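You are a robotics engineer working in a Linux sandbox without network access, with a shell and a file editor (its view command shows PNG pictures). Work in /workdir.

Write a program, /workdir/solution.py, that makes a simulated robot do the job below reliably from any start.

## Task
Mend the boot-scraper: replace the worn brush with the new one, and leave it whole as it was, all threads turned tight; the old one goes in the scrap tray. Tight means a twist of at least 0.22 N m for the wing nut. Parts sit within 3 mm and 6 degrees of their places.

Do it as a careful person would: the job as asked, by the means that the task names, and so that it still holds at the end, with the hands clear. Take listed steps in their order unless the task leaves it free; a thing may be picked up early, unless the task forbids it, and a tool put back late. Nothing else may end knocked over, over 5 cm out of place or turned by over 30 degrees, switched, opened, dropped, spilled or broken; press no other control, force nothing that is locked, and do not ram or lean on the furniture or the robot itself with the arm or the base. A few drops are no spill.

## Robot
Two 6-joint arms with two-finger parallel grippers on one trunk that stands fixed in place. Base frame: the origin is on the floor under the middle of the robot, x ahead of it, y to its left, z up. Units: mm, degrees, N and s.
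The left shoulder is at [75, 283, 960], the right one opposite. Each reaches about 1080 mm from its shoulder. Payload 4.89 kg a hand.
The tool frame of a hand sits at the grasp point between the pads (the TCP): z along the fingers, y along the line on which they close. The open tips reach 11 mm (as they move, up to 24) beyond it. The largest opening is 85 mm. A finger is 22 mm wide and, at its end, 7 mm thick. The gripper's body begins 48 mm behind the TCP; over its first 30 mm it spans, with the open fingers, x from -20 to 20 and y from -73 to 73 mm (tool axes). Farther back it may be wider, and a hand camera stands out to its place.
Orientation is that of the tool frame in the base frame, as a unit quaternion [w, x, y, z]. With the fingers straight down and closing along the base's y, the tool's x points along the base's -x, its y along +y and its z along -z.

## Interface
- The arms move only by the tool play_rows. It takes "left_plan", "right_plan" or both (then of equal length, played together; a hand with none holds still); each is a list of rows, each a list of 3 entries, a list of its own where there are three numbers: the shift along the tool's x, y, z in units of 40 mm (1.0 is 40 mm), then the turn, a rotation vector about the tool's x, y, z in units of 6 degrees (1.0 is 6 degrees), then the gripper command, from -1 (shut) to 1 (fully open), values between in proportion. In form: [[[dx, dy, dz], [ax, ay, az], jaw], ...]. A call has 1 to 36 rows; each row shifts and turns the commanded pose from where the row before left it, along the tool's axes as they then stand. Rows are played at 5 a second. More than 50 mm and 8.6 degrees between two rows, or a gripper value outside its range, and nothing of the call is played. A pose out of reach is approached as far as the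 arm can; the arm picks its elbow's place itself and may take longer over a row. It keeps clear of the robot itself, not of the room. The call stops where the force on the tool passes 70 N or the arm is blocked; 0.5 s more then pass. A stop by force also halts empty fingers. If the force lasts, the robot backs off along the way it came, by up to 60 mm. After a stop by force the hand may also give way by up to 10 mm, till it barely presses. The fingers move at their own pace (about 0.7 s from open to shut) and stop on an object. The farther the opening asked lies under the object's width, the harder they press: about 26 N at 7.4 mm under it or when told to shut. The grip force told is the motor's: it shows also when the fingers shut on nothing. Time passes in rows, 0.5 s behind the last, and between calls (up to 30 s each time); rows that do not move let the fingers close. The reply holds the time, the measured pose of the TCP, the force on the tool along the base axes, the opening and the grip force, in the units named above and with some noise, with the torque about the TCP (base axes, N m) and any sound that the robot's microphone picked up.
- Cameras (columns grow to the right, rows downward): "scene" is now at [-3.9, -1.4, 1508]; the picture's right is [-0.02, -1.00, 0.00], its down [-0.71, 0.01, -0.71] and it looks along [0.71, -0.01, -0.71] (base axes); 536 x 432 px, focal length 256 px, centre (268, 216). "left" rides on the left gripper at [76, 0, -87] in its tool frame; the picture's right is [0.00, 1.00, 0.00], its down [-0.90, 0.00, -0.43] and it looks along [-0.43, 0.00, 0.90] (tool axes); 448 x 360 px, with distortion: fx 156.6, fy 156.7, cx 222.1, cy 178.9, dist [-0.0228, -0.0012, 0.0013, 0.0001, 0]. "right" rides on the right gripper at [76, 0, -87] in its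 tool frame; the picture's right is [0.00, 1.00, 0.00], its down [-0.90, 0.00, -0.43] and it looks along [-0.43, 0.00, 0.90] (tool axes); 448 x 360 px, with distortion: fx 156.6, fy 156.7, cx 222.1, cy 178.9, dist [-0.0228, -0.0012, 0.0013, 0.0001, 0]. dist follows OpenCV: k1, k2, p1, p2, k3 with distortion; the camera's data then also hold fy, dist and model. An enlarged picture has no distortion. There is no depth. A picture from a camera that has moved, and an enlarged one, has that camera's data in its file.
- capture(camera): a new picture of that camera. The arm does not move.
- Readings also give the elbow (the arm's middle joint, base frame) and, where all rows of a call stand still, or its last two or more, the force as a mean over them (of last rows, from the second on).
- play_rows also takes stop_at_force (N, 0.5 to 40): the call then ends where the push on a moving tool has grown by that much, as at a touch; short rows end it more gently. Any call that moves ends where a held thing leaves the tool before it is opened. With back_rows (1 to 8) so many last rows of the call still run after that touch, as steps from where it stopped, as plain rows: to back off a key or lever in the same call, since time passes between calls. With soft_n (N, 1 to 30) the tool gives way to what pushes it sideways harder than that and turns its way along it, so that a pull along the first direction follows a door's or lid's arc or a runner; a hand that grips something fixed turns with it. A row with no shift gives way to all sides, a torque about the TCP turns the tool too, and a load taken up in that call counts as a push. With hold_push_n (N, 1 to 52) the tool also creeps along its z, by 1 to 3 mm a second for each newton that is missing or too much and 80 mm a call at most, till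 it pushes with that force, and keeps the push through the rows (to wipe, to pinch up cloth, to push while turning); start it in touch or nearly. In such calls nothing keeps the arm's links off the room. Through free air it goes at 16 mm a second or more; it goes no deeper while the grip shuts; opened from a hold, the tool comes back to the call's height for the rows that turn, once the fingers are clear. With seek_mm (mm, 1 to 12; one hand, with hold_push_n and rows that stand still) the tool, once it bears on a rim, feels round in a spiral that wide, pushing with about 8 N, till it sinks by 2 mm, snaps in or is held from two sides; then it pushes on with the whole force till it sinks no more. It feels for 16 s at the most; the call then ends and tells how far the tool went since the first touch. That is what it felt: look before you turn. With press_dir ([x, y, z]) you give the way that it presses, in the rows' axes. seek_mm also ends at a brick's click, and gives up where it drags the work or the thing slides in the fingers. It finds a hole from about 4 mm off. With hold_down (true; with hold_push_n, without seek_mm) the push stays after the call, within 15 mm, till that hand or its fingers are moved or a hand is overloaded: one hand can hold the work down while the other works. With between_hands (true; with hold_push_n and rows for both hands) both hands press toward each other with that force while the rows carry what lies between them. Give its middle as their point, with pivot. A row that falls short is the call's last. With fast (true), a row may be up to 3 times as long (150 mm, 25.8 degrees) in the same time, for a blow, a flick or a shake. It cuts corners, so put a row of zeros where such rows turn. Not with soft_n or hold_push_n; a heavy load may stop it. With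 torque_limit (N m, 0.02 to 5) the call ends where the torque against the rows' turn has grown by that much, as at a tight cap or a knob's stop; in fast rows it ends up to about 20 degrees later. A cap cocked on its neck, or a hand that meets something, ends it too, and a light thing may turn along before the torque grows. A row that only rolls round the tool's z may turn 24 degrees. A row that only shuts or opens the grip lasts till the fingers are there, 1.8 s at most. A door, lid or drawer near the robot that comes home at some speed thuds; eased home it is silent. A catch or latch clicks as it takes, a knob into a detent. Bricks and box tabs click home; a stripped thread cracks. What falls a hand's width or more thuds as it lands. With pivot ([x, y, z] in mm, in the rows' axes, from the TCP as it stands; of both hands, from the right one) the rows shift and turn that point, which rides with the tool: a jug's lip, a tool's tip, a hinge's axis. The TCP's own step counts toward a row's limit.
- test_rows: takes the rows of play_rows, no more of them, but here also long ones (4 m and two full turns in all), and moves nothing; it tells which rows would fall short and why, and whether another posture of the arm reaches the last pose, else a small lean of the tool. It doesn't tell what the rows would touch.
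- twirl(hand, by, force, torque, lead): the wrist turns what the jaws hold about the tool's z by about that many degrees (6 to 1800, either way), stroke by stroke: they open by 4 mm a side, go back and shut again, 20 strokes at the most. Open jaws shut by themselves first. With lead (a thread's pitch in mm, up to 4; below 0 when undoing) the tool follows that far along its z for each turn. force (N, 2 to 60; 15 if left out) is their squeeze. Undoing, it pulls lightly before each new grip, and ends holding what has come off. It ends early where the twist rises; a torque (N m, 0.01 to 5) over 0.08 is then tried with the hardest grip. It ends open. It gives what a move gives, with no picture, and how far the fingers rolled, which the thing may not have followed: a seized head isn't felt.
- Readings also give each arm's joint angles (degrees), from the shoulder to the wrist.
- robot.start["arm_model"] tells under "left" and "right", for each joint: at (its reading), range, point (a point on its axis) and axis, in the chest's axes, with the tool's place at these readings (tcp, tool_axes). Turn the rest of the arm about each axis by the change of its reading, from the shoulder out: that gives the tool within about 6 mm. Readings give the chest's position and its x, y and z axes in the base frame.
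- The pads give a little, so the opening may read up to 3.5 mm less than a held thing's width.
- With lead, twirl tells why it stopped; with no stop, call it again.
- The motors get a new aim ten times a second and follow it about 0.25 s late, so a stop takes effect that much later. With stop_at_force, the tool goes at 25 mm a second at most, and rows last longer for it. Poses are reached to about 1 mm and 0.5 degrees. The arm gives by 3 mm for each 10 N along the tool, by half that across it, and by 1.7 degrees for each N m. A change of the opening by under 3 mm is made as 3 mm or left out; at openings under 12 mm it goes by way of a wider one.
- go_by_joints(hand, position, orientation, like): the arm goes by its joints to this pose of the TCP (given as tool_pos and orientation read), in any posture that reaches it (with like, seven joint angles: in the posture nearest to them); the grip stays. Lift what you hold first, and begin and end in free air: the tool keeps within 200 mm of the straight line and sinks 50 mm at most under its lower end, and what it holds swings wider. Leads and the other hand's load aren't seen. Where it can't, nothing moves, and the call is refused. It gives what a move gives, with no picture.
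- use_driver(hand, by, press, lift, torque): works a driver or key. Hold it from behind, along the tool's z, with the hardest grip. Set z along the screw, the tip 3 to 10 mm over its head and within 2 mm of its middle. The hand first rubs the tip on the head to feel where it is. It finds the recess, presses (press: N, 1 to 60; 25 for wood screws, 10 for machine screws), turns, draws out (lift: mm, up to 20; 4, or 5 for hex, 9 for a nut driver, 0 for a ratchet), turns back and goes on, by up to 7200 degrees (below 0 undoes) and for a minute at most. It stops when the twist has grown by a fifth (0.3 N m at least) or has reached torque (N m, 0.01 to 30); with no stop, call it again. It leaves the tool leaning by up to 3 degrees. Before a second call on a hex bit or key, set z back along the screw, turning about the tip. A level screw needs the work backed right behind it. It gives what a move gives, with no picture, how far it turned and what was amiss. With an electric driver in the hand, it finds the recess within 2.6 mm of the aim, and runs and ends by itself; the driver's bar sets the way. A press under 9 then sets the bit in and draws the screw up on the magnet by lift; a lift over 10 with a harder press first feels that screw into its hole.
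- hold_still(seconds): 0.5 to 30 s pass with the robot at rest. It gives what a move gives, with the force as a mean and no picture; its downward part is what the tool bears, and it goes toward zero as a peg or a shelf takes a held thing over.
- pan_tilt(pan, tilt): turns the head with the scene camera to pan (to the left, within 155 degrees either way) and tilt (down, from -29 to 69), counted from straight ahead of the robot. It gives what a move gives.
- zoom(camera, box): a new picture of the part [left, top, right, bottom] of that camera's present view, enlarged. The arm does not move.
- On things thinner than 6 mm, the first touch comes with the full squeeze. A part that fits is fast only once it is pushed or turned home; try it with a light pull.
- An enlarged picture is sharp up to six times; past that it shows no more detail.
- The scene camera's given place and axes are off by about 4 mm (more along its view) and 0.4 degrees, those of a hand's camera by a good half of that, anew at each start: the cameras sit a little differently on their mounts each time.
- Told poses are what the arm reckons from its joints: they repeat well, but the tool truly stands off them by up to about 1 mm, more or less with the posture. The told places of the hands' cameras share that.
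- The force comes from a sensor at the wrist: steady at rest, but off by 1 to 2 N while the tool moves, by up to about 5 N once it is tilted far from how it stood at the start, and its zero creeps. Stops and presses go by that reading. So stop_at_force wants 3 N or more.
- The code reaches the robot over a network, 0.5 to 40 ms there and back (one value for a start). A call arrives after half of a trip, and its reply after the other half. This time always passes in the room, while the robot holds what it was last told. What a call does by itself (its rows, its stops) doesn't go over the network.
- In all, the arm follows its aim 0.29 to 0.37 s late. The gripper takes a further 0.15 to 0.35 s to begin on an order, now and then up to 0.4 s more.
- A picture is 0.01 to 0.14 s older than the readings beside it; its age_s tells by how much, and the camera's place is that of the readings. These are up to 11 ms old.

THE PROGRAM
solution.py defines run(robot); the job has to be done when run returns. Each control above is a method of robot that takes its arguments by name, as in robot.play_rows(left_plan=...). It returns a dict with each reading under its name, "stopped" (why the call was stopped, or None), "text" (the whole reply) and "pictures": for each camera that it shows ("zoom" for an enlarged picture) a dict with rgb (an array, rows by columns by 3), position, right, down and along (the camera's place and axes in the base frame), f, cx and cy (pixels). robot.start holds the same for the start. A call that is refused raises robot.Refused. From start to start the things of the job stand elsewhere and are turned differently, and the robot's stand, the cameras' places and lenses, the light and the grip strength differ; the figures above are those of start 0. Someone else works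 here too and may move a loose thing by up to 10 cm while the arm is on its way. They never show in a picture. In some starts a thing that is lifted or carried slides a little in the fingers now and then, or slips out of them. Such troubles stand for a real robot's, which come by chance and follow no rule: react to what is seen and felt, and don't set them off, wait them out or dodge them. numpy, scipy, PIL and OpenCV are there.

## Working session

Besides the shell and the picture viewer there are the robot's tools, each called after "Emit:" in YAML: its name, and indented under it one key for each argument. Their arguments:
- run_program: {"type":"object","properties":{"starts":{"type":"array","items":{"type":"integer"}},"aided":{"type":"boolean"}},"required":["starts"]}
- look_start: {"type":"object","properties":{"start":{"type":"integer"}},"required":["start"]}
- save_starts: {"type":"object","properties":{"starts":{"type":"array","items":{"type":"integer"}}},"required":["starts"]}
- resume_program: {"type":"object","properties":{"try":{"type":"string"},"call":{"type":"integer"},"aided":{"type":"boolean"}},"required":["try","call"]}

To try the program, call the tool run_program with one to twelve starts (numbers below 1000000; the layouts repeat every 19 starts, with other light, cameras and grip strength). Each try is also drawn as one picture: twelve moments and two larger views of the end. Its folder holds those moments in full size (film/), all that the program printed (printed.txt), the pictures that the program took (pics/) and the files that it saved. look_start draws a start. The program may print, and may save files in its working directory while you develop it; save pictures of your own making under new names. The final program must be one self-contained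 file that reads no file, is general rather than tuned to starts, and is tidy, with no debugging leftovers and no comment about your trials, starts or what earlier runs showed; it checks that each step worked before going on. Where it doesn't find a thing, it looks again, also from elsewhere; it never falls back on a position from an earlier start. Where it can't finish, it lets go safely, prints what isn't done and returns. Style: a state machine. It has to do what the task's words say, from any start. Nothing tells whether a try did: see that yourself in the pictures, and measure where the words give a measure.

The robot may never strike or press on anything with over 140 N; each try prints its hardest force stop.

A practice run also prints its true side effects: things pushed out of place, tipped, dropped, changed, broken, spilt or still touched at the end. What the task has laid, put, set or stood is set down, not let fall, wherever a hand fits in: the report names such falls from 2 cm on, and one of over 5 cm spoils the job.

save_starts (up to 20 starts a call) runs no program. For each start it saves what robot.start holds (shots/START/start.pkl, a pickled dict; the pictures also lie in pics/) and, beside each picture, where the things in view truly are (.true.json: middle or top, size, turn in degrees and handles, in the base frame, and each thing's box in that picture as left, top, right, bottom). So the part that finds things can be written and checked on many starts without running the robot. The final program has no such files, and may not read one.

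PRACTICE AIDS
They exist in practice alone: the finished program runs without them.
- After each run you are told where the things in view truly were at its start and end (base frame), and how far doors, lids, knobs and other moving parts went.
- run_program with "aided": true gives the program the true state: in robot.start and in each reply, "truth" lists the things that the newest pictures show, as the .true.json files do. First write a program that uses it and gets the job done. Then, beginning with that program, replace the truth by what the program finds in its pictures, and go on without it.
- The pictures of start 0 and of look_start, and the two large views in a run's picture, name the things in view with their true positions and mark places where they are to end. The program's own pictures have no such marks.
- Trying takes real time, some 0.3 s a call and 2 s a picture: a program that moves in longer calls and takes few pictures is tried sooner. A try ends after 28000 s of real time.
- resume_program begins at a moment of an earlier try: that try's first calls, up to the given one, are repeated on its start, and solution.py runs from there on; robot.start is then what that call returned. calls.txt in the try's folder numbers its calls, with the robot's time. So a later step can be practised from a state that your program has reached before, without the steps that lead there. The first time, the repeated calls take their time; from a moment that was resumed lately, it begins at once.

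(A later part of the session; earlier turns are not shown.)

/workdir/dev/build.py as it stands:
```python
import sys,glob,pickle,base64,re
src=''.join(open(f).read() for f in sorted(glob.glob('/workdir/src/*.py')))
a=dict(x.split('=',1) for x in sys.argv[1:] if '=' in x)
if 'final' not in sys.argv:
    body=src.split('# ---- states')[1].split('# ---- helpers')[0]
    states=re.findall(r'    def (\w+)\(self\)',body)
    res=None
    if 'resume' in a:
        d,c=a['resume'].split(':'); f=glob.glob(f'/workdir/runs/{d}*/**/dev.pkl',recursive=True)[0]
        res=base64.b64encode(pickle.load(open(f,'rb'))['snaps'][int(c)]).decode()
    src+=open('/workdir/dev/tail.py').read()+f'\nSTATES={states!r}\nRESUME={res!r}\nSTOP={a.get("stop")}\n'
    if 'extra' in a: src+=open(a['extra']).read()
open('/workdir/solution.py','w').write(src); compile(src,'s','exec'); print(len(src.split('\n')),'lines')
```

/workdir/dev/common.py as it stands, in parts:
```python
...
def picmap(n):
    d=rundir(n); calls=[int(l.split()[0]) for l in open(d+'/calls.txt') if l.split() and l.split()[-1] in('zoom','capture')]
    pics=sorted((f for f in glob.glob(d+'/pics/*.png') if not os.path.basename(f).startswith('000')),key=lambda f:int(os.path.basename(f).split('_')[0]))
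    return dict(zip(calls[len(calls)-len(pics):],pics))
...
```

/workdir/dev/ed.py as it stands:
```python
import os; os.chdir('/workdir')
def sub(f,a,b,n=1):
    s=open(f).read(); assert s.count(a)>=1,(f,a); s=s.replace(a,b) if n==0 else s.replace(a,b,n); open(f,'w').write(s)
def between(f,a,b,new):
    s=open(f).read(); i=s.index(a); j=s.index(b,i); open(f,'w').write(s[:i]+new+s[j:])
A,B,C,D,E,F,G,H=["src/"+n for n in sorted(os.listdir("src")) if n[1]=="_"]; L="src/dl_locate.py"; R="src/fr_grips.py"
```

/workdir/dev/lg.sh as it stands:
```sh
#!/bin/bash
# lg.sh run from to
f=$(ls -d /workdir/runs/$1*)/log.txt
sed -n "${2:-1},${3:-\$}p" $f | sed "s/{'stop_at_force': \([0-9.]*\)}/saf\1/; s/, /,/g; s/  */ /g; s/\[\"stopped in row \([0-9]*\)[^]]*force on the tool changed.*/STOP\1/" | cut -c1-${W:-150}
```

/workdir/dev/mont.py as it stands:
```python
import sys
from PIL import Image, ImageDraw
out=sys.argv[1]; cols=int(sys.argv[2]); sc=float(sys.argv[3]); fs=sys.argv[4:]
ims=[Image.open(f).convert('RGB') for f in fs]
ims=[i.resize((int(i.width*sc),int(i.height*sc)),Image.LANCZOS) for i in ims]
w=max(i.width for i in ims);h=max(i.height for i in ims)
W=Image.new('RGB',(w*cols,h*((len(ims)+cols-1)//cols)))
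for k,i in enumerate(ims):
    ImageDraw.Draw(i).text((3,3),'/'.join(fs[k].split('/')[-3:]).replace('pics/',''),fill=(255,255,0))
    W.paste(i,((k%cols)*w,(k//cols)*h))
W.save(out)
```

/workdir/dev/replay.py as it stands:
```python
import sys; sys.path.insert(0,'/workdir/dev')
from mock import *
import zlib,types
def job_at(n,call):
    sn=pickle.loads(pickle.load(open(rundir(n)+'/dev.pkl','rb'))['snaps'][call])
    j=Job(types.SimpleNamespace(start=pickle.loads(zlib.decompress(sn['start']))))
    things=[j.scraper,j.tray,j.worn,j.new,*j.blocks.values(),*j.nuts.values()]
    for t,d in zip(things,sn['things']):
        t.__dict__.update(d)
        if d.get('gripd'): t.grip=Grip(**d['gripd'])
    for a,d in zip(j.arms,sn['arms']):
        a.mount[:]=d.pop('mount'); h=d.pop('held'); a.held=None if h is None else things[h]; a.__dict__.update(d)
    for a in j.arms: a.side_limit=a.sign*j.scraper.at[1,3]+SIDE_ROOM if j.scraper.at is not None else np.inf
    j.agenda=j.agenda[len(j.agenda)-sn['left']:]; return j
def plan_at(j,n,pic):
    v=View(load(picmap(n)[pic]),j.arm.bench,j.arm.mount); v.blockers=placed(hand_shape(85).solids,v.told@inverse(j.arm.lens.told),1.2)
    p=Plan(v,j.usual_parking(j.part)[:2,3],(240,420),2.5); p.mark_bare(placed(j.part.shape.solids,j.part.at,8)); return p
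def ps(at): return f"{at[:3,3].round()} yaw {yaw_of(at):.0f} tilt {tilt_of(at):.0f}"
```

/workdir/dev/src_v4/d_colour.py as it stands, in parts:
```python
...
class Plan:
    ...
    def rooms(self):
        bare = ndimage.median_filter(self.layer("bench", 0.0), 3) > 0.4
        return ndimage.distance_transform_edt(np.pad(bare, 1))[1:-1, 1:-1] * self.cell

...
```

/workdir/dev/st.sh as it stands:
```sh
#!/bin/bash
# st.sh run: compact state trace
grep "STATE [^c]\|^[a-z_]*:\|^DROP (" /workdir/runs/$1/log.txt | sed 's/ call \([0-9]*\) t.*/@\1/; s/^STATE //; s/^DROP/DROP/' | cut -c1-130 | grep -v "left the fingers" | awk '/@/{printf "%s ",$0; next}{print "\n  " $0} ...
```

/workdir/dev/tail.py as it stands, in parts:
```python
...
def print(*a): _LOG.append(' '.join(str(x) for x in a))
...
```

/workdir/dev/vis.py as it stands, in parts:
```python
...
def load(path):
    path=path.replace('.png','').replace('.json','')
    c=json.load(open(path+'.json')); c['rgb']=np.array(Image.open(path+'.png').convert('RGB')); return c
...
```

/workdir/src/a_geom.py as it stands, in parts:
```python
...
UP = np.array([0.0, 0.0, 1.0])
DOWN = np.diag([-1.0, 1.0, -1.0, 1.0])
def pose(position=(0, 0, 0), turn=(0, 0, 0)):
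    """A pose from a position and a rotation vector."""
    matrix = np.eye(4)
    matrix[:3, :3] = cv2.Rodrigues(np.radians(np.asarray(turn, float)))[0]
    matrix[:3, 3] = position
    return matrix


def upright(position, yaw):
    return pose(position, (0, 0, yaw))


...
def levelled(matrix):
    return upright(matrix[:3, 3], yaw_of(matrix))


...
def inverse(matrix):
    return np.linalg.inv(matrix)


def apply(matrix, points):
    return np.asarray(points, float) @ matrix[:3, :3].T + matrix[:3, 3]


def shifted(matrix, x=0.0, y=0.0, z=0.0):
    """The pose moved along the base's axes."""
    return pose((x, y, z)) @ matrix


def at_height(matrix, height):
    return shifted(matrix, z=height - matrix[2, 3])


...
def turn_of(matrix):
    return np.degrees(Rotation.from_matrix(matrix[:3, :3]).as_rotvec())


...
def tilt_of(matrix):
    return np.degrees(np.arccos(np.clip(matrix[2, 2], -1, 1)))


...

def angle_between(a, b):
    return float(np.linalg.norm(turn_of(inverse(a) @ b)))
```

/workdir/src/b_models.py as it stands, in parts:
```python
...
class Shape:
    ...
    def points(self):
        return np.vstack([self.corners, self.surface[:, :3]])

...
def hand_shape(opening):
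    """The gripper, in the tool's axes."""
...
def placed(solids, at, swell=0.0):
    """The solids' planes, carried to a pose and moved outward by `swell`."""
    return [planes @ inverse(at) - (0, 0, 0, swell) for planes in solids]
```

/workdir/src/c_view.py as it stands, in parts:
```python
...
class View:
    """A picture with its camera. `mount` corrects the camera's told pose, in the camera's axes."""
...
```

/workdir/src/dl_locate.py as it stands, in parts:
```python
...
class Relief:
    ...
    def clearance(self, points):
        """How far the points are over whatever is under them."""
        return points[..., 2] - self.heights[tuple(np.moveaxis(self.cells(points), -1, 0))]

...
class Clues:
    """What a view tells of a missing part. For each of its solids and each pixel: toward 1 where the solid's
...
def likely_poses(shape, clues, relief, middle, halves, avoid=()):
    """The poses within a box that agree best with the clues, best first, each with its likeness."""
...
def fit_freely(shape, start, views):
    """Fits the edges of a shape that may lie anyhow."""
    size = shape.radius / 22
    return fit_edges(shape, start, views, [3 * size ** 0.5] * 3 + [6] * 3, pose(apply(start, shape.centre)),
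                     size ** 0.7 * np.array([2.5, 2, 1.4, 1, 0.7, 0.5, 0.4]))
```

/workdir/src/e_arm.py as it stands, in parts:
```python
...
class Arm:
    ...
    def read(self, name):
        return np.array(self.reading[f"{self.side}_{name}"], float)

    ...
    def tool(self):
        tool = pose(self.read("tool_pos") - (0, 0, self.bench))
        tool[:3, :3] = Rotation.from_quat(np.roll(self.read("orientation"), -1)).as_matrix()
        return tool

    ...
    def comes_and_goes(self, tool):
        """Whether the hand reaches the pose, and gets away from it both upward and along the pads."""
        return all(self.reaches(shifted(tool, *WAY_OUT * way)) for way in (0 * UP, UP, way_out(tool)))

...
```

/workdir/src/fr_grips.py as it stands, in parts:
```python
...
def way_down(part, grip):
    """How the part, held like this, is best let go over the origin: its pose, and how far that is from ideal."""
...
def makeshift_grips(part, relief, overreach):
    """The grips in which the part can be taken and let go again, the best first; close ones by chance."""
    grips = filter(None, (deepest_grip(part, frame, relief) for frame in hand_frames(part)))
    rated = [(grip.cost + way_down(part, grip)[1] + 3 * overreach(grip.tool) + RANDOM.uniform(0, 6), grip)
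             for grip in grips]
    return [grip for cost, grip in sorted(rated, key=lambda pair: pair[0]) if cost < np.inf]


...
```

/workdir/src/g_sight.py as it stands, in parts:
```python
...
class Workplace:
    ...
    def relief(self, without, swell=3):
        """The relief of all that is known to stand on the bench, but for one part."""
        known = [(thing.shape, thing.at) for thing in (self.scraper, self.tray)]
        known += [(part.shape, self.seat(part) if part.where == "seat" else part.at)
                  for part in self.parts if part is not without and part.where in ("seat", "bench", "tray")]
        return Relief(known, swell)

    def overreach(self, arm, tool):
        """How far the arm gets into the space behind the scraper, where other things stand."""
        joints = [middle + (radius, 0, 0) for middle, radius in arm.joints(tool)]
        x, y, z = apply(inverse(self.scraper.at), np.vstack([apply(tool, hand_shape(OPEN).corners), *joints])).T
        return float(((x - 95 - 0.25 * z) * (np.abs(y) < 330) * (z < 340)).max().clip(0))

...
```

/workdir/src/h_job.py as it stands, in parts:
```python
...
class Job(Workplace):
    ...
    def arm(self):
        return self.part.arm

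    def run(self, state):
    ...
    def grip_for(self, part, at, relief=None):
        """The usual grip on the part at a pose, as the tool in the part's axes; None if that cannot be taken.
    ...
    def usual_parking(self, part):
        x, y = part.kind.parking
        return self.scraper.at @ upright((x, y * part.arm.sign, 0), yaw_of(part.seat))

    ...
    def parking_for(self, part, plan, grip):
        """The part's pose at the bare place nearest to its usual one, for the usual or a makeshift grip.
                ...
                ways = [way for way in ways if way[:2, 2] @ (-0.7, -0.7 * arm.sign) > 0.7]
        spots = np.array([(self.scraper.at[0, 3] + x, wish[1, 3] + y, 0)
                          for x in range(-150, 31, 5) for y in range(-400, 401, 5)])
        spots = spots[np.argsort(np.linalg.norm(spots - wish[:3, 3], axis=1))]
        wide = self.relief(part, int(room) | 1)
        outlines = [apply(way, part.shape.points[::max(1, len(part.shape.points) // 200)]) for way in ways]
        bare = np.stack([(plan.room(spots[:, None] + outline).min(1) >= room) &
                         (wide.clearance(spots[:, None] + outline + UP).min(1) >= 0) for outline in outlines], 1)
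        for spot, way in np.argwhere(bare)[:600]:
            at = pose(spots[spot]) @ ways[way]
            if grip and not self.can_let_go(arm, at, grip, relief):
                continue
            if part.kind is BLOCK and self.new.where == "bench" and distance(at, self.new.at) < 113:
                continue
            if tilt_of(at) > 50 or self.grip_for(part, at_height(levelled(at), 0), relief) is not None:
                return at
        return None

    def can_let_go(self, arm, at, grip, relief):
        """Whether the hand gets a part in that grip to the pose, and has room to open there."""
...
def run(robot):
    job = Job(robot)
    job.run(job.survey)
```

Emit:
run_program:
  starts: [43,41,34]
  aided: true

```text
start 43: the program ran to its end; ended at 1127 s after 596 calls; force stops 0; side effects: none; picture: runs/025_start43/film.png
truly, at the start (base frame, mm): new brush middle [692.0, -373.0, 761.0], turned -13.0 degrees; side brush middle [735.0, -7.0, 805.0], turned -90.0 degrees; side brush middle [735.0, -193.0, 805.0], turned 90.0 degrees; wing nut middle [735.0, 5.0, 851.0], turned -90.0 degrees; wing nut middle [735.0, -205.0, 851.0], turned -90.0 degrees; worn brush middle [735.0, -100.0, 773.0], turned -90.0 degrees; boots scrap top [755.0, 200.0, 744.0], turned 0.0 degrees; scrap tray middle [755.0, 200.0, 755.0], turned 0.0 degrees
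truly, at the end (base frame, mm): new brush middle [735.0, -100.0, 773.0], turned -90.0 degrees; side brush middle [736.0, -6.0, 805.0], turned -90.0 degrees; side brush middle [736.0, -192.0, 805.0], turned 90.0 degrees; wing nut middle [736.0, 6.0, 851.0], turned 51.0 degrees; wing nut middle [735.0, -204.0, 851.0], turned -73.0 degrees; worn brush middle [757.0, 203.0, 765.0], turned -180.0 degrees; boots scrap top [755.0, 200.0, 744.0], turned 0.0 degrees; scrap tray middle [755.0, 200.0, 755.0], turned 0.0 degrees
pick_up: the worn brush left the fingers
The left wing nut is tight: 0.43 N m.
The right wing nut is tight: 0.48 N m.
Done: the new brush is in, both wing nuts are tight and the worn brush is in the scrap tray.

start 41: the program ran to its end; ended at 1179 s after 620 calls; force stops 0; side effects: none; picture: runs/025_start41/film.png
truly, at the start (base frame, mm): new brush middle [883.0, -195.0, 761.0], turned 176.0 degrees; side brush middle [885.0, 143.0, 805.0], turned -90.0 degrees; side brush middle [885.0, -43.0, 805.0], turned 90.0 degrees; wing nut middle [885.0, -55.0, 851.0], turned -90.0 degrees; worn brush middle [885.0, 50.0, 773.0], turned -90.0 degrees; boots scrap top [905.0, 350.0, 744.0], turned 0.0 degrees
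truly, at the end (base frame, mm): new brush middle [889.0, 51.0, 773.0], turned -90.0 degrees; side brush middle [889.0, 144.0, 805.0], turned -90.0 degrees; side brush middle [889.0, -42.0, 805.0], turned 90.0 degrees; wing nut middle [889.0, 156.0, 851.0], turned -69.0 degrees; wing nut middle [888.0, -54.0, 851.0], turned -72.0 degrees; worn brush middle [904.0, 352.0, 765.0], turned -180.0 degrees; boots scrap top [905.0, 350.0, 744.0], turned 0.0 degrees
take_anyhow: the fingers met something beside the new brush
The left wing nut is tight: 0.48 N m.
The right wing nut is tight: 0.52 N m.
Done: the new brush is in, both wing nuts are tight and the worn brush is in the scrap tray.

start 34: the program ran to its end; ended at 1012 s after 558 calls; force stops 0; side effects: none; picture: runs/025_start34/film.png
truly, at the start (base frame, mm): new brush middle [821.0, -299.0, 761.0], turned 84.0 degrees; side brush middle [785.0, 93.0, 805.0], turned -90.0 degrees; side brush middle [785.0, -93.0, 805.0], turned 90.0 degrees; wing nut middle [785.0, 105.0, 851.0], turned -90.0 degrees; wing nut middle [785.0, -105.0, 851.0], turned -90.0 degrees; worn brush middle [785.0, 0.0, 773.0], turned -90.0 degrees; boots scrap top [805.0, 300.0, 744.0], turned 0.0 degrees; scrap tray middle [805.0, 300.0, 755.0], turned 0.0 degrees
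truly, at the end (base frame, mm): new brush middle [783.0, -2.0, 773.0], turned 89.0 degrees; side brush middle [785.0, 92.0, 805.0], turned -91.0 degrees; side brush middle [783.0, -95.0, 805.0], turned 89.0 degrees; wing nut middle [785.0, 104.0, 851.0], turned 111.0 degrees; wing nut middle [782.0, -106.0, 851.0], turned 110.0 degrees; worn brush middle [807.0, 301.0, 765.0], turned -178.0 degrees; boots scrap top [805.0, 300.0, 744.0], turned 0.0 degrees
The left wing nut is tight: 0.43 N m.
The right wing nut is tight: 0.44 N m.
Done: the new brush is in, both wing nuts are tight and the worn brush is in the scrap tray.
```

```bash
cd /workdir && python3 - <<'E'
import sys; sys.path.insert(0,'dev')
from common import *
import subprocess
pm=picmap('024_start43'); ks=[k for k in sorted(pm) if k>186]; print(ks)
# the middle close view of each search
sel=[k for k in ks if 'zoom' in str(pm[k])]
print(len(sel))
sel=[187,189]+sel[2:][4::6]
subprocess.run(['python3','dev/mont.py','pics/m.png','4','0.75',*[str(pm[k]) for k in sel]]); print(sel)
E
```

```text
[187, 189, 196, 198, 200, 202, 204, 206, 208, 226, 228, 230, 232, 234, 236, 238, 254, 256, 258, 260, 262, 264, 266, 282, 284, 286, 288, 290, 292, 294, 310, 312, 314, 316, 318, 320, 322, 338, 340, 342, 344, 346, 348, 350, 366, 368, 370, 372, 374, 376, 378, 394, 396, 398, 400, 402, 404, 406, 424, 426, 428, 430, 432, 434, 436]
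56
[187, 189, 204, 234, 262, 290, 318, 346, 374, 402, 432]
```

View /workdir/pics/m.png

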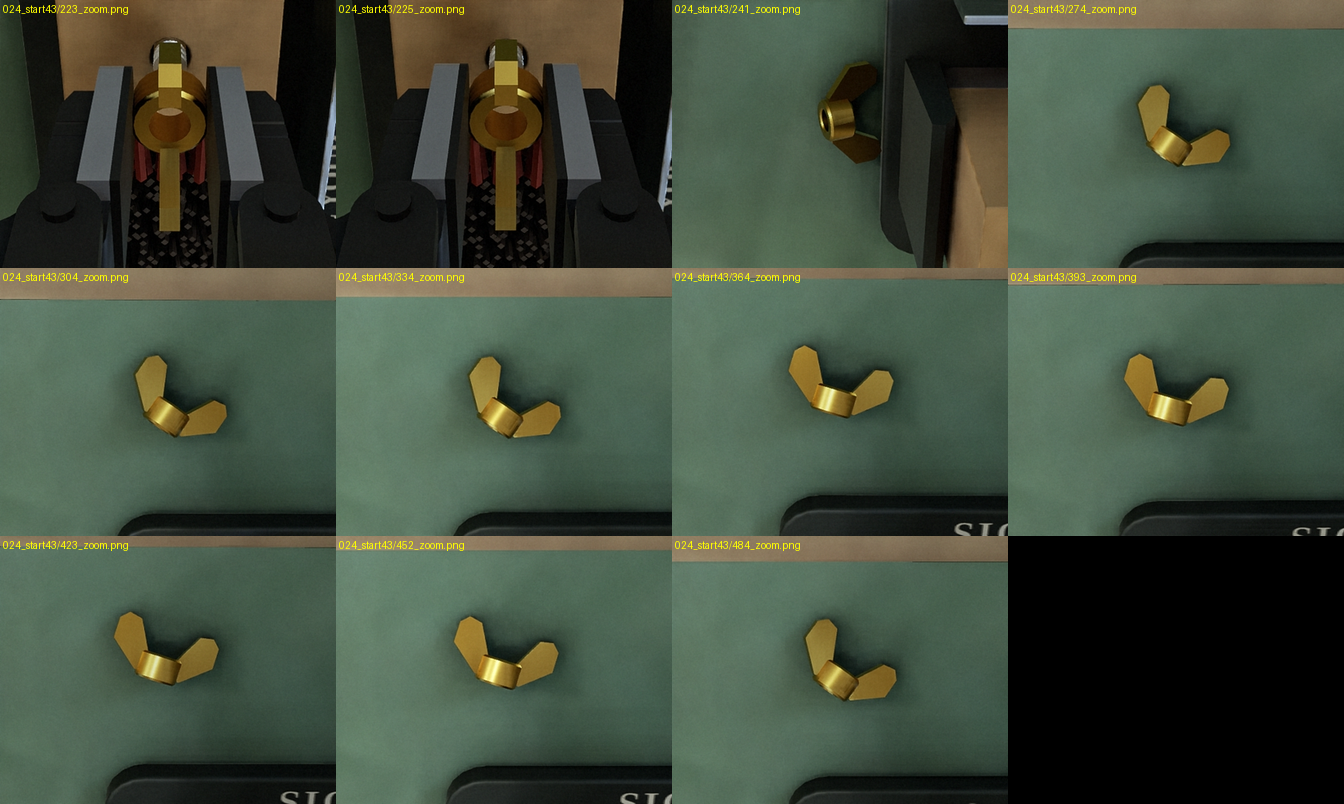

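```bash
cd /workdir && dev/st.sh 025_start43 | head -3; cat dev/mock.py | head -40; cat > dev/t27.py <<'E'
import sys; sys.path.insert(0,'/workdir/dev')
from replay import *
import re
calls=[int(m) for m in re.findall(r'STATE lay_down call (\d+) t\S+ right wing',open('runs/025_start43/log.txt').read())]
j=job_at('025_start43',calls[0]); p=j.part; arm=p.arm; arm.held=None; pm=picmap('024_start43')
def view(k):
    v=View(load(pm[k]),arm.bench,arm.mount); v.blockers=placed(hand_shape(85).solids,v.told@inverse(arm.lens.told),1.2); return v
for k,mid in ((202,(735,-262,8)),(232,(672,-302,8)),(260,(672,-302,8)),(288,(672,-302,8)),(316,(672,-302,8))):
    views=[view(k+2*i) for i in range(3)]; rel=j.relief(p,1); clues=[Clues(v,p.shape,rel) for v in views]
    fits=[fit_freely(p.shape,s,views) for s,_ in likely_poses(p.shape,clues,rel,np.array(mid,float),30)[::3]]
    at,q=max(fits,key=lambda f:f[1]); p.at=at; p.where='astray'
    print(k,'nut',ps(at),'up',at[:3,2].round(2),'q%.2f'%q)
    grips=makeshift_grips(p,j.relief(p),lambda t:j.overreach(arm,t))
    plan=plan_at(j,'024_start43',k+6)
    for g in grips[:8]:
        w,c=way_down(p,g); pk=j.parking_for(p,plan,g)
        print('   w',g.width,'cost %.0f down %.0f'%(g.cost,c),'lean %.0f'%tilt_of(g.tool@DOWN),'->%.0f'%tilt_of(w@inverse(g.in_hand)@DOWN),'tilt %.0f'%tilt_of(w),'park',pk is not None and ps(pk))
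        if pk is not None: break
E
OMP_NUM_THREADS=1 python3 dev/t27.py
```

```text
survey@0 learn_camera@4 unscrew lay_down@88 learn_camera@106 unscrew lay_down@186 pick_up@207 lay_down@219 pick_up@236 lay_down@248 pick_up@261 S@280 pick_up@293 lay_down@309 pick_up@322 put pick_up@359 put pick_up@394 put pick_up@428 put_on@440 screw pick_up@512 put_on@524 screw finish@595 

import sys; sys.path.insert(0,'/workdir/dev')
from common import *
class Rob:
    def __init__(s,n): s.start=pickle.load(open(f'/workdir/shots/{n}/start.pkl','rb'))
def job_of(n):
    j=Job(Rob(n)); g={t['name']:t for t in json.load(open(f'/workdir/shots/{n}/pics/000_scene.true.json'))['things']}
    X,Y=g['worn brush']['centre'][:2]; nb=g['new brush']
    j.scraper.at=pose((X,Y,0)); j.tray.at=pose((X+20,Y+300,0)); j.new.at=upright((*nb['centre'][:2],0),nb['yaw'])
    for a in j.arms: a.side_limit=a.sign*Y+SIDE_ROOM
    return j
def fake_plan(j,part,extra=()):
    rel=j.relief(part,1); rel=Relief(rel.known+list(extra),3); wish=j.usual_parking(part)[:2,3]
    p=Plan.__new__(Plan); p.cell=2.5
    lines=[c+np.arange(-h,h+1e-6,2.5) for c,h in zip(wish,(240,420))]; p.grid=np.stack(np.meshgrid(*lines,[0.0],indexing='ij'),-1)[:,:,0]
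    loc=p.grid-j.scraper.at[:3,3]
    bare=(rel.clearance(p.grid)>=0)&(loc[...,0]>-190)&(np.abs(loc[...,1])<600)&~((loc[...,0]>130)&(np.abs(loc[...,1])<230))
    p.rooms=ndimage.distance_transform_edt(np.pad(bare,1))[1:-1,1:-1]*2.5; return p
def lean(g): return None if g is None else (round(yaw_of(g@DOWN)),round(tilt_of(g@DOWN)))
if __name__=='__main__':
  for n in range(19):
    j=job_of(n); o=j.scraper.at[:3,3]; out=[n,o[:2],j.new.at[:2,3]-o[:2],round(yaw_of(j.new.at))]; t=time.process_time()
    while j.agenda:
        p=j.part
        if p.where=='seat': p.at=j.seat(p)
        g=j.grip_for(p,p.at)
        if j.goal=='bench':
            at=j.parking_for(p,fake_plan(j,p),None); out.append(at is not None and (at[:2,3]-o[:2]).astype(int)); p.at=at
        if j.goal=='tray': p.at=at_height(j.tray.at,4); out.append('tray%d'%p.arm.spare_reach(at_height(j.tray.at,115)@hand_pose(25,0,lean(g)[1])))
        if p.kind is not NUT or g is None: out.append(lean(g))
        p.where=j.goal; j.agenda.pop(0)
    print(*out,'%.1f'%(time.process_time()-t))
202 nut [ 730. -267.   13.] yaw 177 tilt 116 up [-0.03  0.9  -0.43] q0.35
   w 40 cost 41 down 147 lean 7 ->5 tilt 117 park [ 596. -229.   12.] yaw -170 tilt 117
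232 nut [ 703. -322.   19.] yaw -79 tilt 101 up [-0.57 -0.8  -0.19] q0.00
260 nut [ 715. -298.   16.] yaw -68 tilt 76 up [-0.11 -0.97  0.24] q0.00
   w 16 cost 62 down 26 lean 36 ->19 tilt 20 park [ 666. -298.    3.] yaw -20 tilt 20
288 nut [ 694. -322.   23.] yaw 59 tilt 107 up [ 0.1   0.95 -0.29] q0.00
   w 22 cost 57 down 168 lean 56 ->9 tilt 98 park [ 603. -275.    9.] yaw 27 tilt 98
316 nut [ 703. -310.   15.] yaw -72 tilt 74 up [-0.12 -0.96  0.27] q0.00
   w 16 cost 39 down 38 lean 6 ->42 tilt 25 park [ 665. -293.    3.] yaw -20 tilt 25
```

```bash
cd /workdir && sed -i 's/for k,mid in .*/for k,mid in ((232,(596,-229,8)),(260,(596,-229,8)),(316,(596,-229,8)),(430,(596,-229,8))):/' dev/t27.py && OMP_NUM_THREADS=1 python3 dev/t27.py
```

```text
232 nut [ 600. -225.   13.] yaw -129 tilt 117 up [-0.7   0.56 -0.45] q0.53
   w 40 cost 50 down 33 lean 42 ->60 tilt 15 park False
   w 40 cost 43 down 44 lean 30 ->62 tilt 25 park False
   w 40 cost 50 down 38 lean 36 ->61 tilt 20 park False
   w 40 cost 57 down 28 lean 60 ->42 tilt 15 park [ 657. -284.    2.] yaw 70 tilt 15
260 nut [ 600. -225.   12.] yaw -128 tilt 116 up [-0.7   0.57 -0.43] q0.47
   w 40 cost 53 down 29 lean 42 ->64 tilt 10 park False
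   w 40 cost 57 down 27 lean 60 ->41 tilt 15 park [ 657. -284.    2.] yaw 70 tilt 15
316 nut [ 603. -223.   13.] yaw -108 tilt 118 up [-0.83  0.28 -0.47] q0.55
   w 40 cost 57 down 28 lean 60 ->43 tilt 15 park [ 657. -284.    2.] yaw 70 tilt 15
430 nut [ 601. -227.   12.] yaw 51 tilt 114 up [-0.7   0.59 -0.41] q0.51
   w 40 cost 57 down 23 lean 60 ->44 tilt 10 park [ 653. -283.    1.] yaw -130 tilt 10
```

```bash
cd /workdir && cat > dev/t28.py <<'E'
exec(open('/workdir/dev/t27.py').read().split('for k,mid')[0])
import collections
k,mid=260,(596,-229,8)
views=[view(k+2*i) for i in range(3)]; rel=j.relief(p,1); clues=[Clues(v,p.shape,rel) for v in views]
at,q=max([fit_freely(p.shape,s,views) for s,_ in likely_poses(p.shape,clues,rel,np.array(mid,float),30)[::3]],key=lambda f:f[1]); p.at=at; p.where='astray'
grips=makeshift_grips(p,j.relief(p),lambda t:j.overreach(arm,t)); plan=plan_at(j,'024_start43',k+6)
cv2.imwrite('pics/m.png',np.hstack([cv2.resize((plan.rooms.clip(0,50)*5).astype(np.uint8)[::-1,::-1],None,fx=2,fy=2)]))
print(len(grips),[round(way_down(p,g)[1]) for g in grips[:14]])
relief=j.relief(p); wish=j.usual_parking(p)
for g in grips[:6]:
    lying,room=way_down(p,g)[0],22
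    ways=[upright((0,0,0),yaw)@lying for yaw in range(0,360,20)]
    spots=np.array([(j.scraper.at[0,3]+x,wish[1,3]+y,0) for x in range(-150,31,5) for y in range(-400,401,5)]); spots=spots[np.argsort(np.linalg.norm(spots-wish[:3,3],axis=1))]
    wide=j.relief(p,23); outl=[apply(w,p.shape.points[::max(1,len(p.shape.points)//200)]) for w in ways]
    bare=np.stack([(plan.room(spots[:,None]+o).min(1)>=room)&(wide.clearance(spots[:,None]+o+UP).min(1)>=0) for o in outl],1)
    c=np.argwhere(bare); why=collections.Counter(); ok=[]; t=time.process_time()
    for i in range(0,len(c),7):
        s,w=c[i]; a=pose(spots[s])@ways[w]; tool=a@inverse(g.in_hand)
        r='reach' if not arm.comes_and_goes(tool) else 'fits' if not arm.fits(shifted(tool,z=3),g.opening,relief) else 'over' if j.overreach(arm,tool) else 'way' if not j.can_let_go(arm,a,g,relief) else 'grip' if j.grip_for(p,at_height(levelled(a),0),relief) is None else 'ok'
        why[r]+=1
        if r=='ok': ok.append(i)
    print('lean',round(tilt_of(g.tool@DOWN)),round(tilt_of(lying@inverse(g.in_hand)@DOWN)),len(c),dict(why),'first ok',ok[:4],'%.1fms'%(1000*(time.process_time()-t)/sum(why.values())))
E
OMP_NUM_THREADS=1 python3 dev/t28.py
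```

```text
58 [34, 29, 27, 43, 33, 38, 146, 146, 147, 148, 147, 148, 149, 149]
lean 36 65 31762 {'fits': 1889, 'reach': 1380, 'ok': 1196, 'grip': 3, 'over': 65, 'way': 5} first ok [1302, 1722, 2149, 2282] 2.3ms
lean 42 64 31769 {'fits': 1725, 'reach': 1311, 'ok': 1423, 'grip': 1, 'over': 73, 'way': 6} first ok [1862, 1932, 2296, 2415] 2.7ms
lean 60 41 31762 {'fits': 1304, 'reach': 738, 'grip': 2, 'ok': 2482, 'over': 6, 'way': 6} first ok [1169, 1253, 1295, 1337] 5.7ms
lean 30 61 31133 {'fits': 1289, 'reach': 1165, 'grip': 1, 'ok': 1909, 'over': 82, 'way': 2} first ok [833, 1456, 1470, 1547] 3.5ms
lean 54 42 31443 {'fits': 1277, 'reach': 769, 'ok': 2430, 'grip': 1, 'over': 8, 'way': 7} first ok [266, 1029, 1183, 1267] 5.4ms
lean 48 43 31133 {'fits': 1248, 'reach': 769, 'grip': 4, 'ok': 2415, 'over': 11, 'way': 1} first ok [840, 1099, 1155, 1302] 5.4ms
```

View /workdir/pics/m.png

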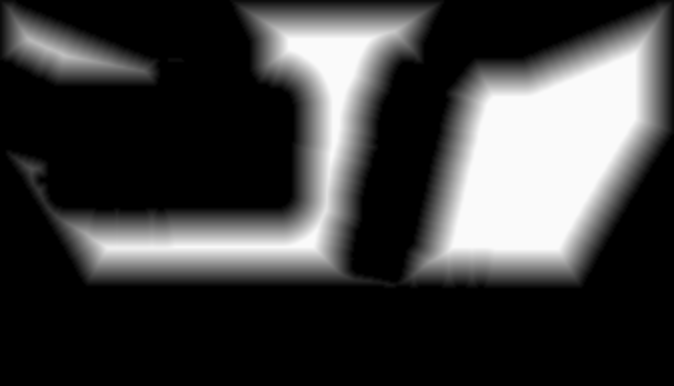

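```bash
cd /workdir && python3 - <<'E'
import sys; sys.path.insert(0,'dev')
from ed import *
sub(H,'''        for spot, way in np.argwhere(bare)[:600]:
''','''        for spot, way in thinned(np.argwhere(bare), 600):
''')
sub(A,'''def angle_between(a, b):
    return float(np.linalg.norm(turn_of(inverse(a) @ b)))
''','''def angle_between(a, b):
    return float(np.linalg.norm(turn_of(inverse(a) @ b)))


def thinned(items, most):
    """The first of the items, and ever fewer of the later ones."""
    return items if len(items) <= most else items[np.unique(np.geomspace(1, len(items), most).astype(int)) - 1]
''')
E
python3 dev/build.py >/dev/null; OMP_NUM_THREADS=1 python3 dev/t27.py; dev/st.sh 025_start41; n=$(grep -n "^STATE take_anyhow" runs/025_start41/log.txt | head -1 | cut -d: -f1); W=170 dev/lg.sh 025_start41 $((n-3)) $((n+75)) | grep -v "^FIT.*mount"
```

```text
232 nut [ 600. -225.   13.] yaw -129 tilt 117 up [-0.7   0.56 -0.45] q0.53
   w 40 cost 50 down 33 lean 42 ->60 tilt 15 park [ 618. -277.    2.] yaw 30 tilt 15
260 nut [ 600. -225.   12.] yaw -128 tilt 116 up [-0.7   0.57 -0.43] q0.47
   w 40 cost 53 down 29 lean 42 ->64 tilt 10 park [ 603. -268.    1.] yaw 50 tilt 10
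316 nut [ 603. -223.   13.] yaw -108 tilt 118 up [-0.83  0.28 -0.47] q0.55
   w 40 cost 57 down 28 lean 60 ->43 tilt 15 park [ 657. -284.    2.] yaw 70 tilt 15
430 nut [ 601. -227.   12.] yaw 51 tilt 114 up [-0.7   0.59 -0.41] q0.51
   w 40 cost 57 down 23 lean 60 ->44 tilt 10 park [ 624. -273.    1.] yaw -150 tilt 10
survey@0 learn_camera@4 unscrew lay_down@86 learn_camera@104 unscrew lay_down@184 pick_up@203 lay_down@215 pick_up@232 lay_down@244 pick_up@257 lay_down@277 TA@290 
  TA: the fingers met something beside the new brush
S@298 TA@316 SR@324 S@332 pick_up@351 put pick_up@389 put pick_up@424 put pick_up@458 put_on@470 screw pick_up@537 put_on@549 screw finish@619 

FIT pic289 dark q0.79 [903.36 351.97 4. ] yaw 179.8 tilt 0.0 | T worn brush [904.0,352.0] z4.0 y-180.0 t0
STATE choose call 289 t513.3 worn brush>tray cpu 14
 #290 t516.6 l n13 p[480.3,470.1,1079.8] y0.1 l0.2 F[0.5,-0.3,0.3] T[0.05,0.06,0.0] w66.4 
STATE take_anyhow call 290 t516.6 new brush>seat cpu 14
 #291 t520.6 r n12 p[897.0,-349.2,1017.4] y0.0 l0.3 F[-0.3,-0.7,0.0] T[0.09,-0.04,0.0] w70.5 
 #293 t523.1 r n1 p[897.0,-349.3,1017.7] y0.0 l0.3 F[-0.3,-0.3,0.2] T[0.04,-0.04,-0.01] w66.4 
 #294 t525.2 r n7 p[881.2,-192.6,888.7] y-4.4 l0.1 F[-0.6,-0.5,0.3] T[0.07,-0.1,0.02] w66.4 
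 #295 t526.5 r n3 p[881.1,-192.8,829.6] y-4.2 l0.1 F[-0.2,-0.5,0.4] T[0.07,-0.03,-0.01] w66.4 
 #296 t528.9 r n14 saf10.0 p[881.8,-193.4,797.6] y-4.4 l0.4 F[-0.3,0.2,2.7] T[-0.02,0.03,-0.01] w66.7 STOP10
take_anyhow: the fingers met something beside the new brush
STATE recover call 296 t528.9 new brush>seat cpu 17
 #297 t530.4 r n1 p[881.9,-193.0,796.6] y-4.4 l0.2 F[-0.4,0.0,0.1] T[0.02,-0.07,0.0] w85.3 
 #298 t534.9 r n19 saf15.0 p[881.8,-193.0,887.7] y-4.4 l0.2 F[-0.3,-0.1,-0.1] T[0.04,-0.04,-0.01] w85.3 
STATE choose call 298 t534.9 new brush>seat cpu 17
STATE search call 298 t534.9 new brush>seat cpu 17
 #299 t536.6 r n5 p[880.9,-193.8,1028.4] y-4.4 l0.2 F[-0.6,-0.4,-0.1] T[0.06,-0.08,-0.02] w85.3 
 #300 t538.1 r n4 p[837.9,-84.4,1030.0] y-0.3 l0.3 F[0.0,-0.3,0.4] T[0.03,-0.01,-0.01] w85.3 
 #302 t540.2 r n7 p[838.0,-304.2,1028.6] y-0.3 l0.2 F[0.0,0.2,0.4] T[-0.01,0.02,0.0] w85.3 
 #304 t541.7 r n4 p[888.8,-200.3,1028.7] y0.2 l0.2 F[-0.1,-0.4,0.3] T[0.06,-0.03,0.02] w85.3 
 #306 t544.2 r n4 p[912.5,-313.9,1029.3] y0.1 l0.4 F[-0.1,0.2,0.1] T[-0.04,-0.02,-0.02] w85.3 
 #307 t545.9 r n5 p[914.9,-312.8,898.9] y0.2 l0.3 F[-0.2,-0.4,0.8] T[0.06,-0.03,0.0] w85.3 
 #309 t547.6 r n5 p[911.2,-313.3,1029.0] y0.2 l0.3 F[-0.1,0.1,-0.2] T[-0.01,-0.01,-0.02] w85.3 
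 #310 t549.2 r n5 p[831.1,-202.9,1029.2] y-0.3 l0.3 F[0.2,-0.9,0.1] T[0.13,0.03,0.01] w85.3 
 #311 t551.0 r n5 p[831.4,-202.8,898.5] y0.2 l0.2 F[0.1,-0.5,0.8] T[0.08,0.0,-0.01] w85.3 
 #313 t552.6 r n5 p[831.7,-202.8,1028.9] y0.2 l0.2 F[-0.3,-0.1,-0.3] T[0.02,-0.04,-0.01] w85.3 
 #314 t554.1 r n4 p[862.5,-112.8,1028.3] y0.2 l0.2 F[-0.6,-0.4,0.4] T[0.08,-0.1,0.02] w85.3 
 #315 t555.8 r n5 p[901.3,-98.5,898.8] y0.1 l0.2 F[-0.1,-0.1,0.4] T[0.01,-0.01,0.01] w85.3 
STATE choose call 316 t555.8 new brush>seat cpu 19
STATE take_anyhow call 316 t555.8 new brush>seat cpu 19
 #317 t560.6 r n8 p[897.5,-350.2,1018.8] y0.1 l0.1 F[-0.6,0.1,0.7] T[-0.01,-0.08,0.01] w85.3 
 #319 t563.5 r n1 p[897.4,-350.0,1018.8] y-0.2 l0.1 F[-0.3,0.2,0.4] T[-0.04,-0.03,0.0] w66.4 
 #320 t565.4 r n6 p[883.0,-202.4,889.0] y-0.7 l0.4 F[-0.2,-0.6,0.1] T[0.08,-0.03,0.01] w66.4 
 #321 t566.7 r n3 p[883.1,-202.7,829.9] y-0.7 l0.3 F[-0.3,-0.7,0.3] T[0.12,-0.04,0.01] w66.4 
 #322 t570.4 r n15 saf10.0 p[883.0,-202.6,759.0] y-0.7 l0.3 F[-0.4,-0.6,0.5] T[0.07,-0.07,-0.02] w66.4 
 #323 t572.4 r n1 p[883.0,-202.5,759.2] y-0.7 l0.4 F[-0.8,0.0,2.1] T[-0.05,0.01,0.01] w53.9 
 #324 t575.5 r n12 saf15.0 p[883.2,-202.6,803.5] y-0.7 l0.3 F[-0.4,-0.5,-2.1] T[0.06,-0.06,-0.01] w53.9 
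STATE choose call 324 t575.5 new brush>seat cpu 22
STATE set_right call 324 t575.5 new brush>seat cpu 22
 #325 t580.1 r n7 saf4.5 p[883.6,-202.5,901.9] y-0.7 l0.3 F[0.4,-0.5,-2.2] T[0.06,0.06,-0.02] w53.9 
 #326 t586.7 r n10 saf4.53 p[864.9,-349.8,901.5] y-20.0 l0.4 F[-0.3,0.0,-1.3] T[0.0,-0.03,0.0] w53.9 
 #327 t590.7 r n6 saf4.54 p[865.0,-350.6,819.6] y-20.1 l0.3 F[-0.3,0.0,-1.4] T[0.01,-0.03,0.0] w53.9 
 #328 t592.0 r n3 saf6.0 p[864.9,-349.3,804.1] y-20.1 l0.3 F[-0.2,-0.1,-1.2] T[0.02,-0.01,-0.01] w53.9 
 #329 t594.3 r n8 saf6.0 p[864.8,-350.3,767.6] y-20.0 l0.2 F[-0.4,0.2,-1.4] T[-0.02,-0.07,0.01] w53.9 
 #330 t597.6 r n22 saf7.0 p[865.6,-350.3,759.5] y-20.0 l0.3 F[-0.3,-0.5,0.3] T[-0.05,-0.29,-0.06] w53.9 STOP14
 #331 t598.9 r n1 p[864.7,-350.4,759.5] y-20.0 l0.3 F[-0.5,-0.2,0.5] T[0.04,-0.06,0.01] w66.4 
 #332 t600.4 r n4 p[864.6,-350.4,829.1] y-20.0 l0.3 F[-0.5,0.0,0.0] T[0.01,-0.09,-0.01] w66.4 
STATE choose call 332 t600.4 new brush>seat cpu 22
STATE search call 332 t600.4 new brush>seat cpu 22
 #333 t601.7 r n1 p[864.6,-350.4,829.1] y-20.0 l0.3 F[-0.8,-0.4,-0.2] T[0.08,-0.12,-0.01] w85.3 
 #334 t603.8 r n7 p[865.5,-350.4,1029.2] y-20.0 l0.3 F[-0.4,-0.1,-0.3] T[0.0,-0.06,-0.01] w85.3 
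 #335 t605.3 r n4 p[821.4,-239.8,1029.2] y0.1 l0.3 F[0.2,-0.3,-0.1] T[0.04,0.01,0.01] w85.3 
 #337 t607.4 r n7 p[822.0,-460.2,1029.3] y0.1 l0.3 F[-0.4,0.2,-0.1] T[-0.03,-0.04,-0.03] w85.3 
 #339 t609.1 r n5 p[915.5,-349.7,1028.5] y0.1 l0.3 F[0.0,-0.4,0.2] T[0.06,0.0,-0.01] w85.3 
 #341 t611.5 r n4 p[915.4,-459.8,1029.8] y0.0 l0.4 F[-0.5,0.2,-0.2] T[-0.02,-0.06,-0.01] w85.3 
 #342 t613.2 r n5 p[915.4,-460.1,898.6] y0.0 l0.3 F[-0.5,0.2,0.4] T[0.0,-0.06,0.01] w85.3 
 #344 t615.0 r n5 p[915.3,-460.1,1029.7] y0.0 l0.2 F[-0.2,-0.4,-0.2] T[0.06,-0.04,0.0] w85.3 
 #345 t616.6 r n5 p[810.4,-348.8,1028.7] y0.0 l0.2 F[-0.6,0.1,0.1] T[0.0,-0.1,0.01] w85.3 
 #346 t618.3 r n5 p[810.9,-348.9,899.0] y0.0 l0.2 F[-0.6,-0.2,0.8] T[0.03,-0.09,0.0] w85.3 
 #348 t620.0 r n5 p[810.9,-349.0,1029.0] y0.0 l0.3 F[-0.3,-0.2,-0.3] T[0.03,-0.04,-0.02] w85.3 
 #349 t621.7 r n5 p[900.8,-242.4,1028.9] y0.0 l0.2 F[-0.6,-0.4,0.6] T[0.05,-0.09,-0.02] w85.3 
 #350 t623.4 r n5 p[914.8,-239.6,898.5] y-0.1 l0.2 F[-0.8,0.1,0.1] T[-0.01,-0.13,-0.01] w85.3 
```

```bash
cd /workdir && grep -n "^FIT.* gold q0.[5-9]\|^COL.*gold" runs/025_start41/log.txt | awk '!s[$2]++' | head -6 | cut -c1-170; grep -n "^FIT.*block q0.[4-9]" runs/025_start41/log.txt | sed -n 9,16p | cut -c1-150; python3 - <<'E'
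import sys; sys.path.insert(0,'dev')
from common import *
import subprocess
pm=picmap('025_start41'); ks=sorted(pm)
sel=[k for k in ks if 140<k<153][-1:]+[k for k in ks if 200<k<232][:1]+[292,301]
subprocess.run(['python3','dev/mont.py','pics/m.png','2','1.2',*[str(pm[k]) for k in sel]]); print(sel)
E
```

```text
7:COL pic4 gold q0.77 [ 890. -195.    0.] yaw 176.0 tilt 0.0 | T new brush [883.0, -195.0] z0.0 y176.0 t0
139:COL pic120 gold q0.75 [ 885.12 -192.88    0.  ] yaw 176.0 tilt 0.0 | T new brush [883.0, -195.0] z0.0 y176.0 t0
141:FIT pic122 gold q0.96 [ 881.9  -193.55   -0.  ] yaw 175.6 tilt 0.0 | T new brush [883.0, -195.0] z0.0 y176.0 t0
355:FIT pic308 gold q0.75 [ 882.99 -202.57    0.58] yaw -0.7 tilt 0.4 | T new brush [884.0, -204.0] z0.0 y179.0 t0 mount [-0.77  2.86 -2.6   0.14  0.01  0.32]
400:FIT pic343 gold q0.79 [ 864.93 -350.16    0.55] yaw -20.1 tilt 0.4 | T new brush [866.0, -352.0] z0.0 y160.0 t0 mount [-0.77  2.86 -2.6   0.14  0.01  0.32]
419:FIT pic358 gold q0.97 [ 864.39 -350.39   -0.  ] yaw 159.8 tilt 0.0 | T new brush [866.0, -352.0] z0.0 y160.0 t0
234:FIT pic206 block q0.64 [883.79 -54.02  30.  ] yaw 89.9 tilt 0.0 | T side brush [885.0, -43.0] z30.0 y90.0 t0
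241:FIT pic213 block q0.84 [883.68 -53.37  75.01] yaw 90.0 tilt 0.4 | T side brush [885.0, -43.0] z75.0 y90.0 t0
243:FIT pic215 block q0.85 [883.82 -54.29 114.45] yaw 89.4 tilt 0.2 | T side brush [885.0, -44.0] z114.0 y89.0 t0
248:FIT pic218 block q0.84 [ 883.84 -140.69   50.25] yaw 89.8 tilt 0.2 | T side brush [885.0, -131.0] z50.0 y90.0 t1
250:FIT pic220 block q0.83 [ 763.98 -129.42   50.16] yaw 89.7 tilt 0.2 | T side brush [765.0, -119.0] z50.0 y90.0 t1
252:FIT pic222 block q0.85 [ 764.16 -129.43   45.05] yaw 90.2 tilt 0.2 | T side brush [765.0, -119.0] z45.0 y90.0 t1
258:FIT pic228 block q0.85 [ 764.01 -130.23   -0.  ] yaw 90.1 tilt 0.0 | T side brush [765.0, -120.0] z0.0 y90.0 t0
268:FIT pic235 block q0.61 [884.88 155.01  30.  ] yaw -90.0 tilt 0.0 | T side brush [885.0, 144.0] z30.0 y-90.0 t0
[203, 292, 301]
```

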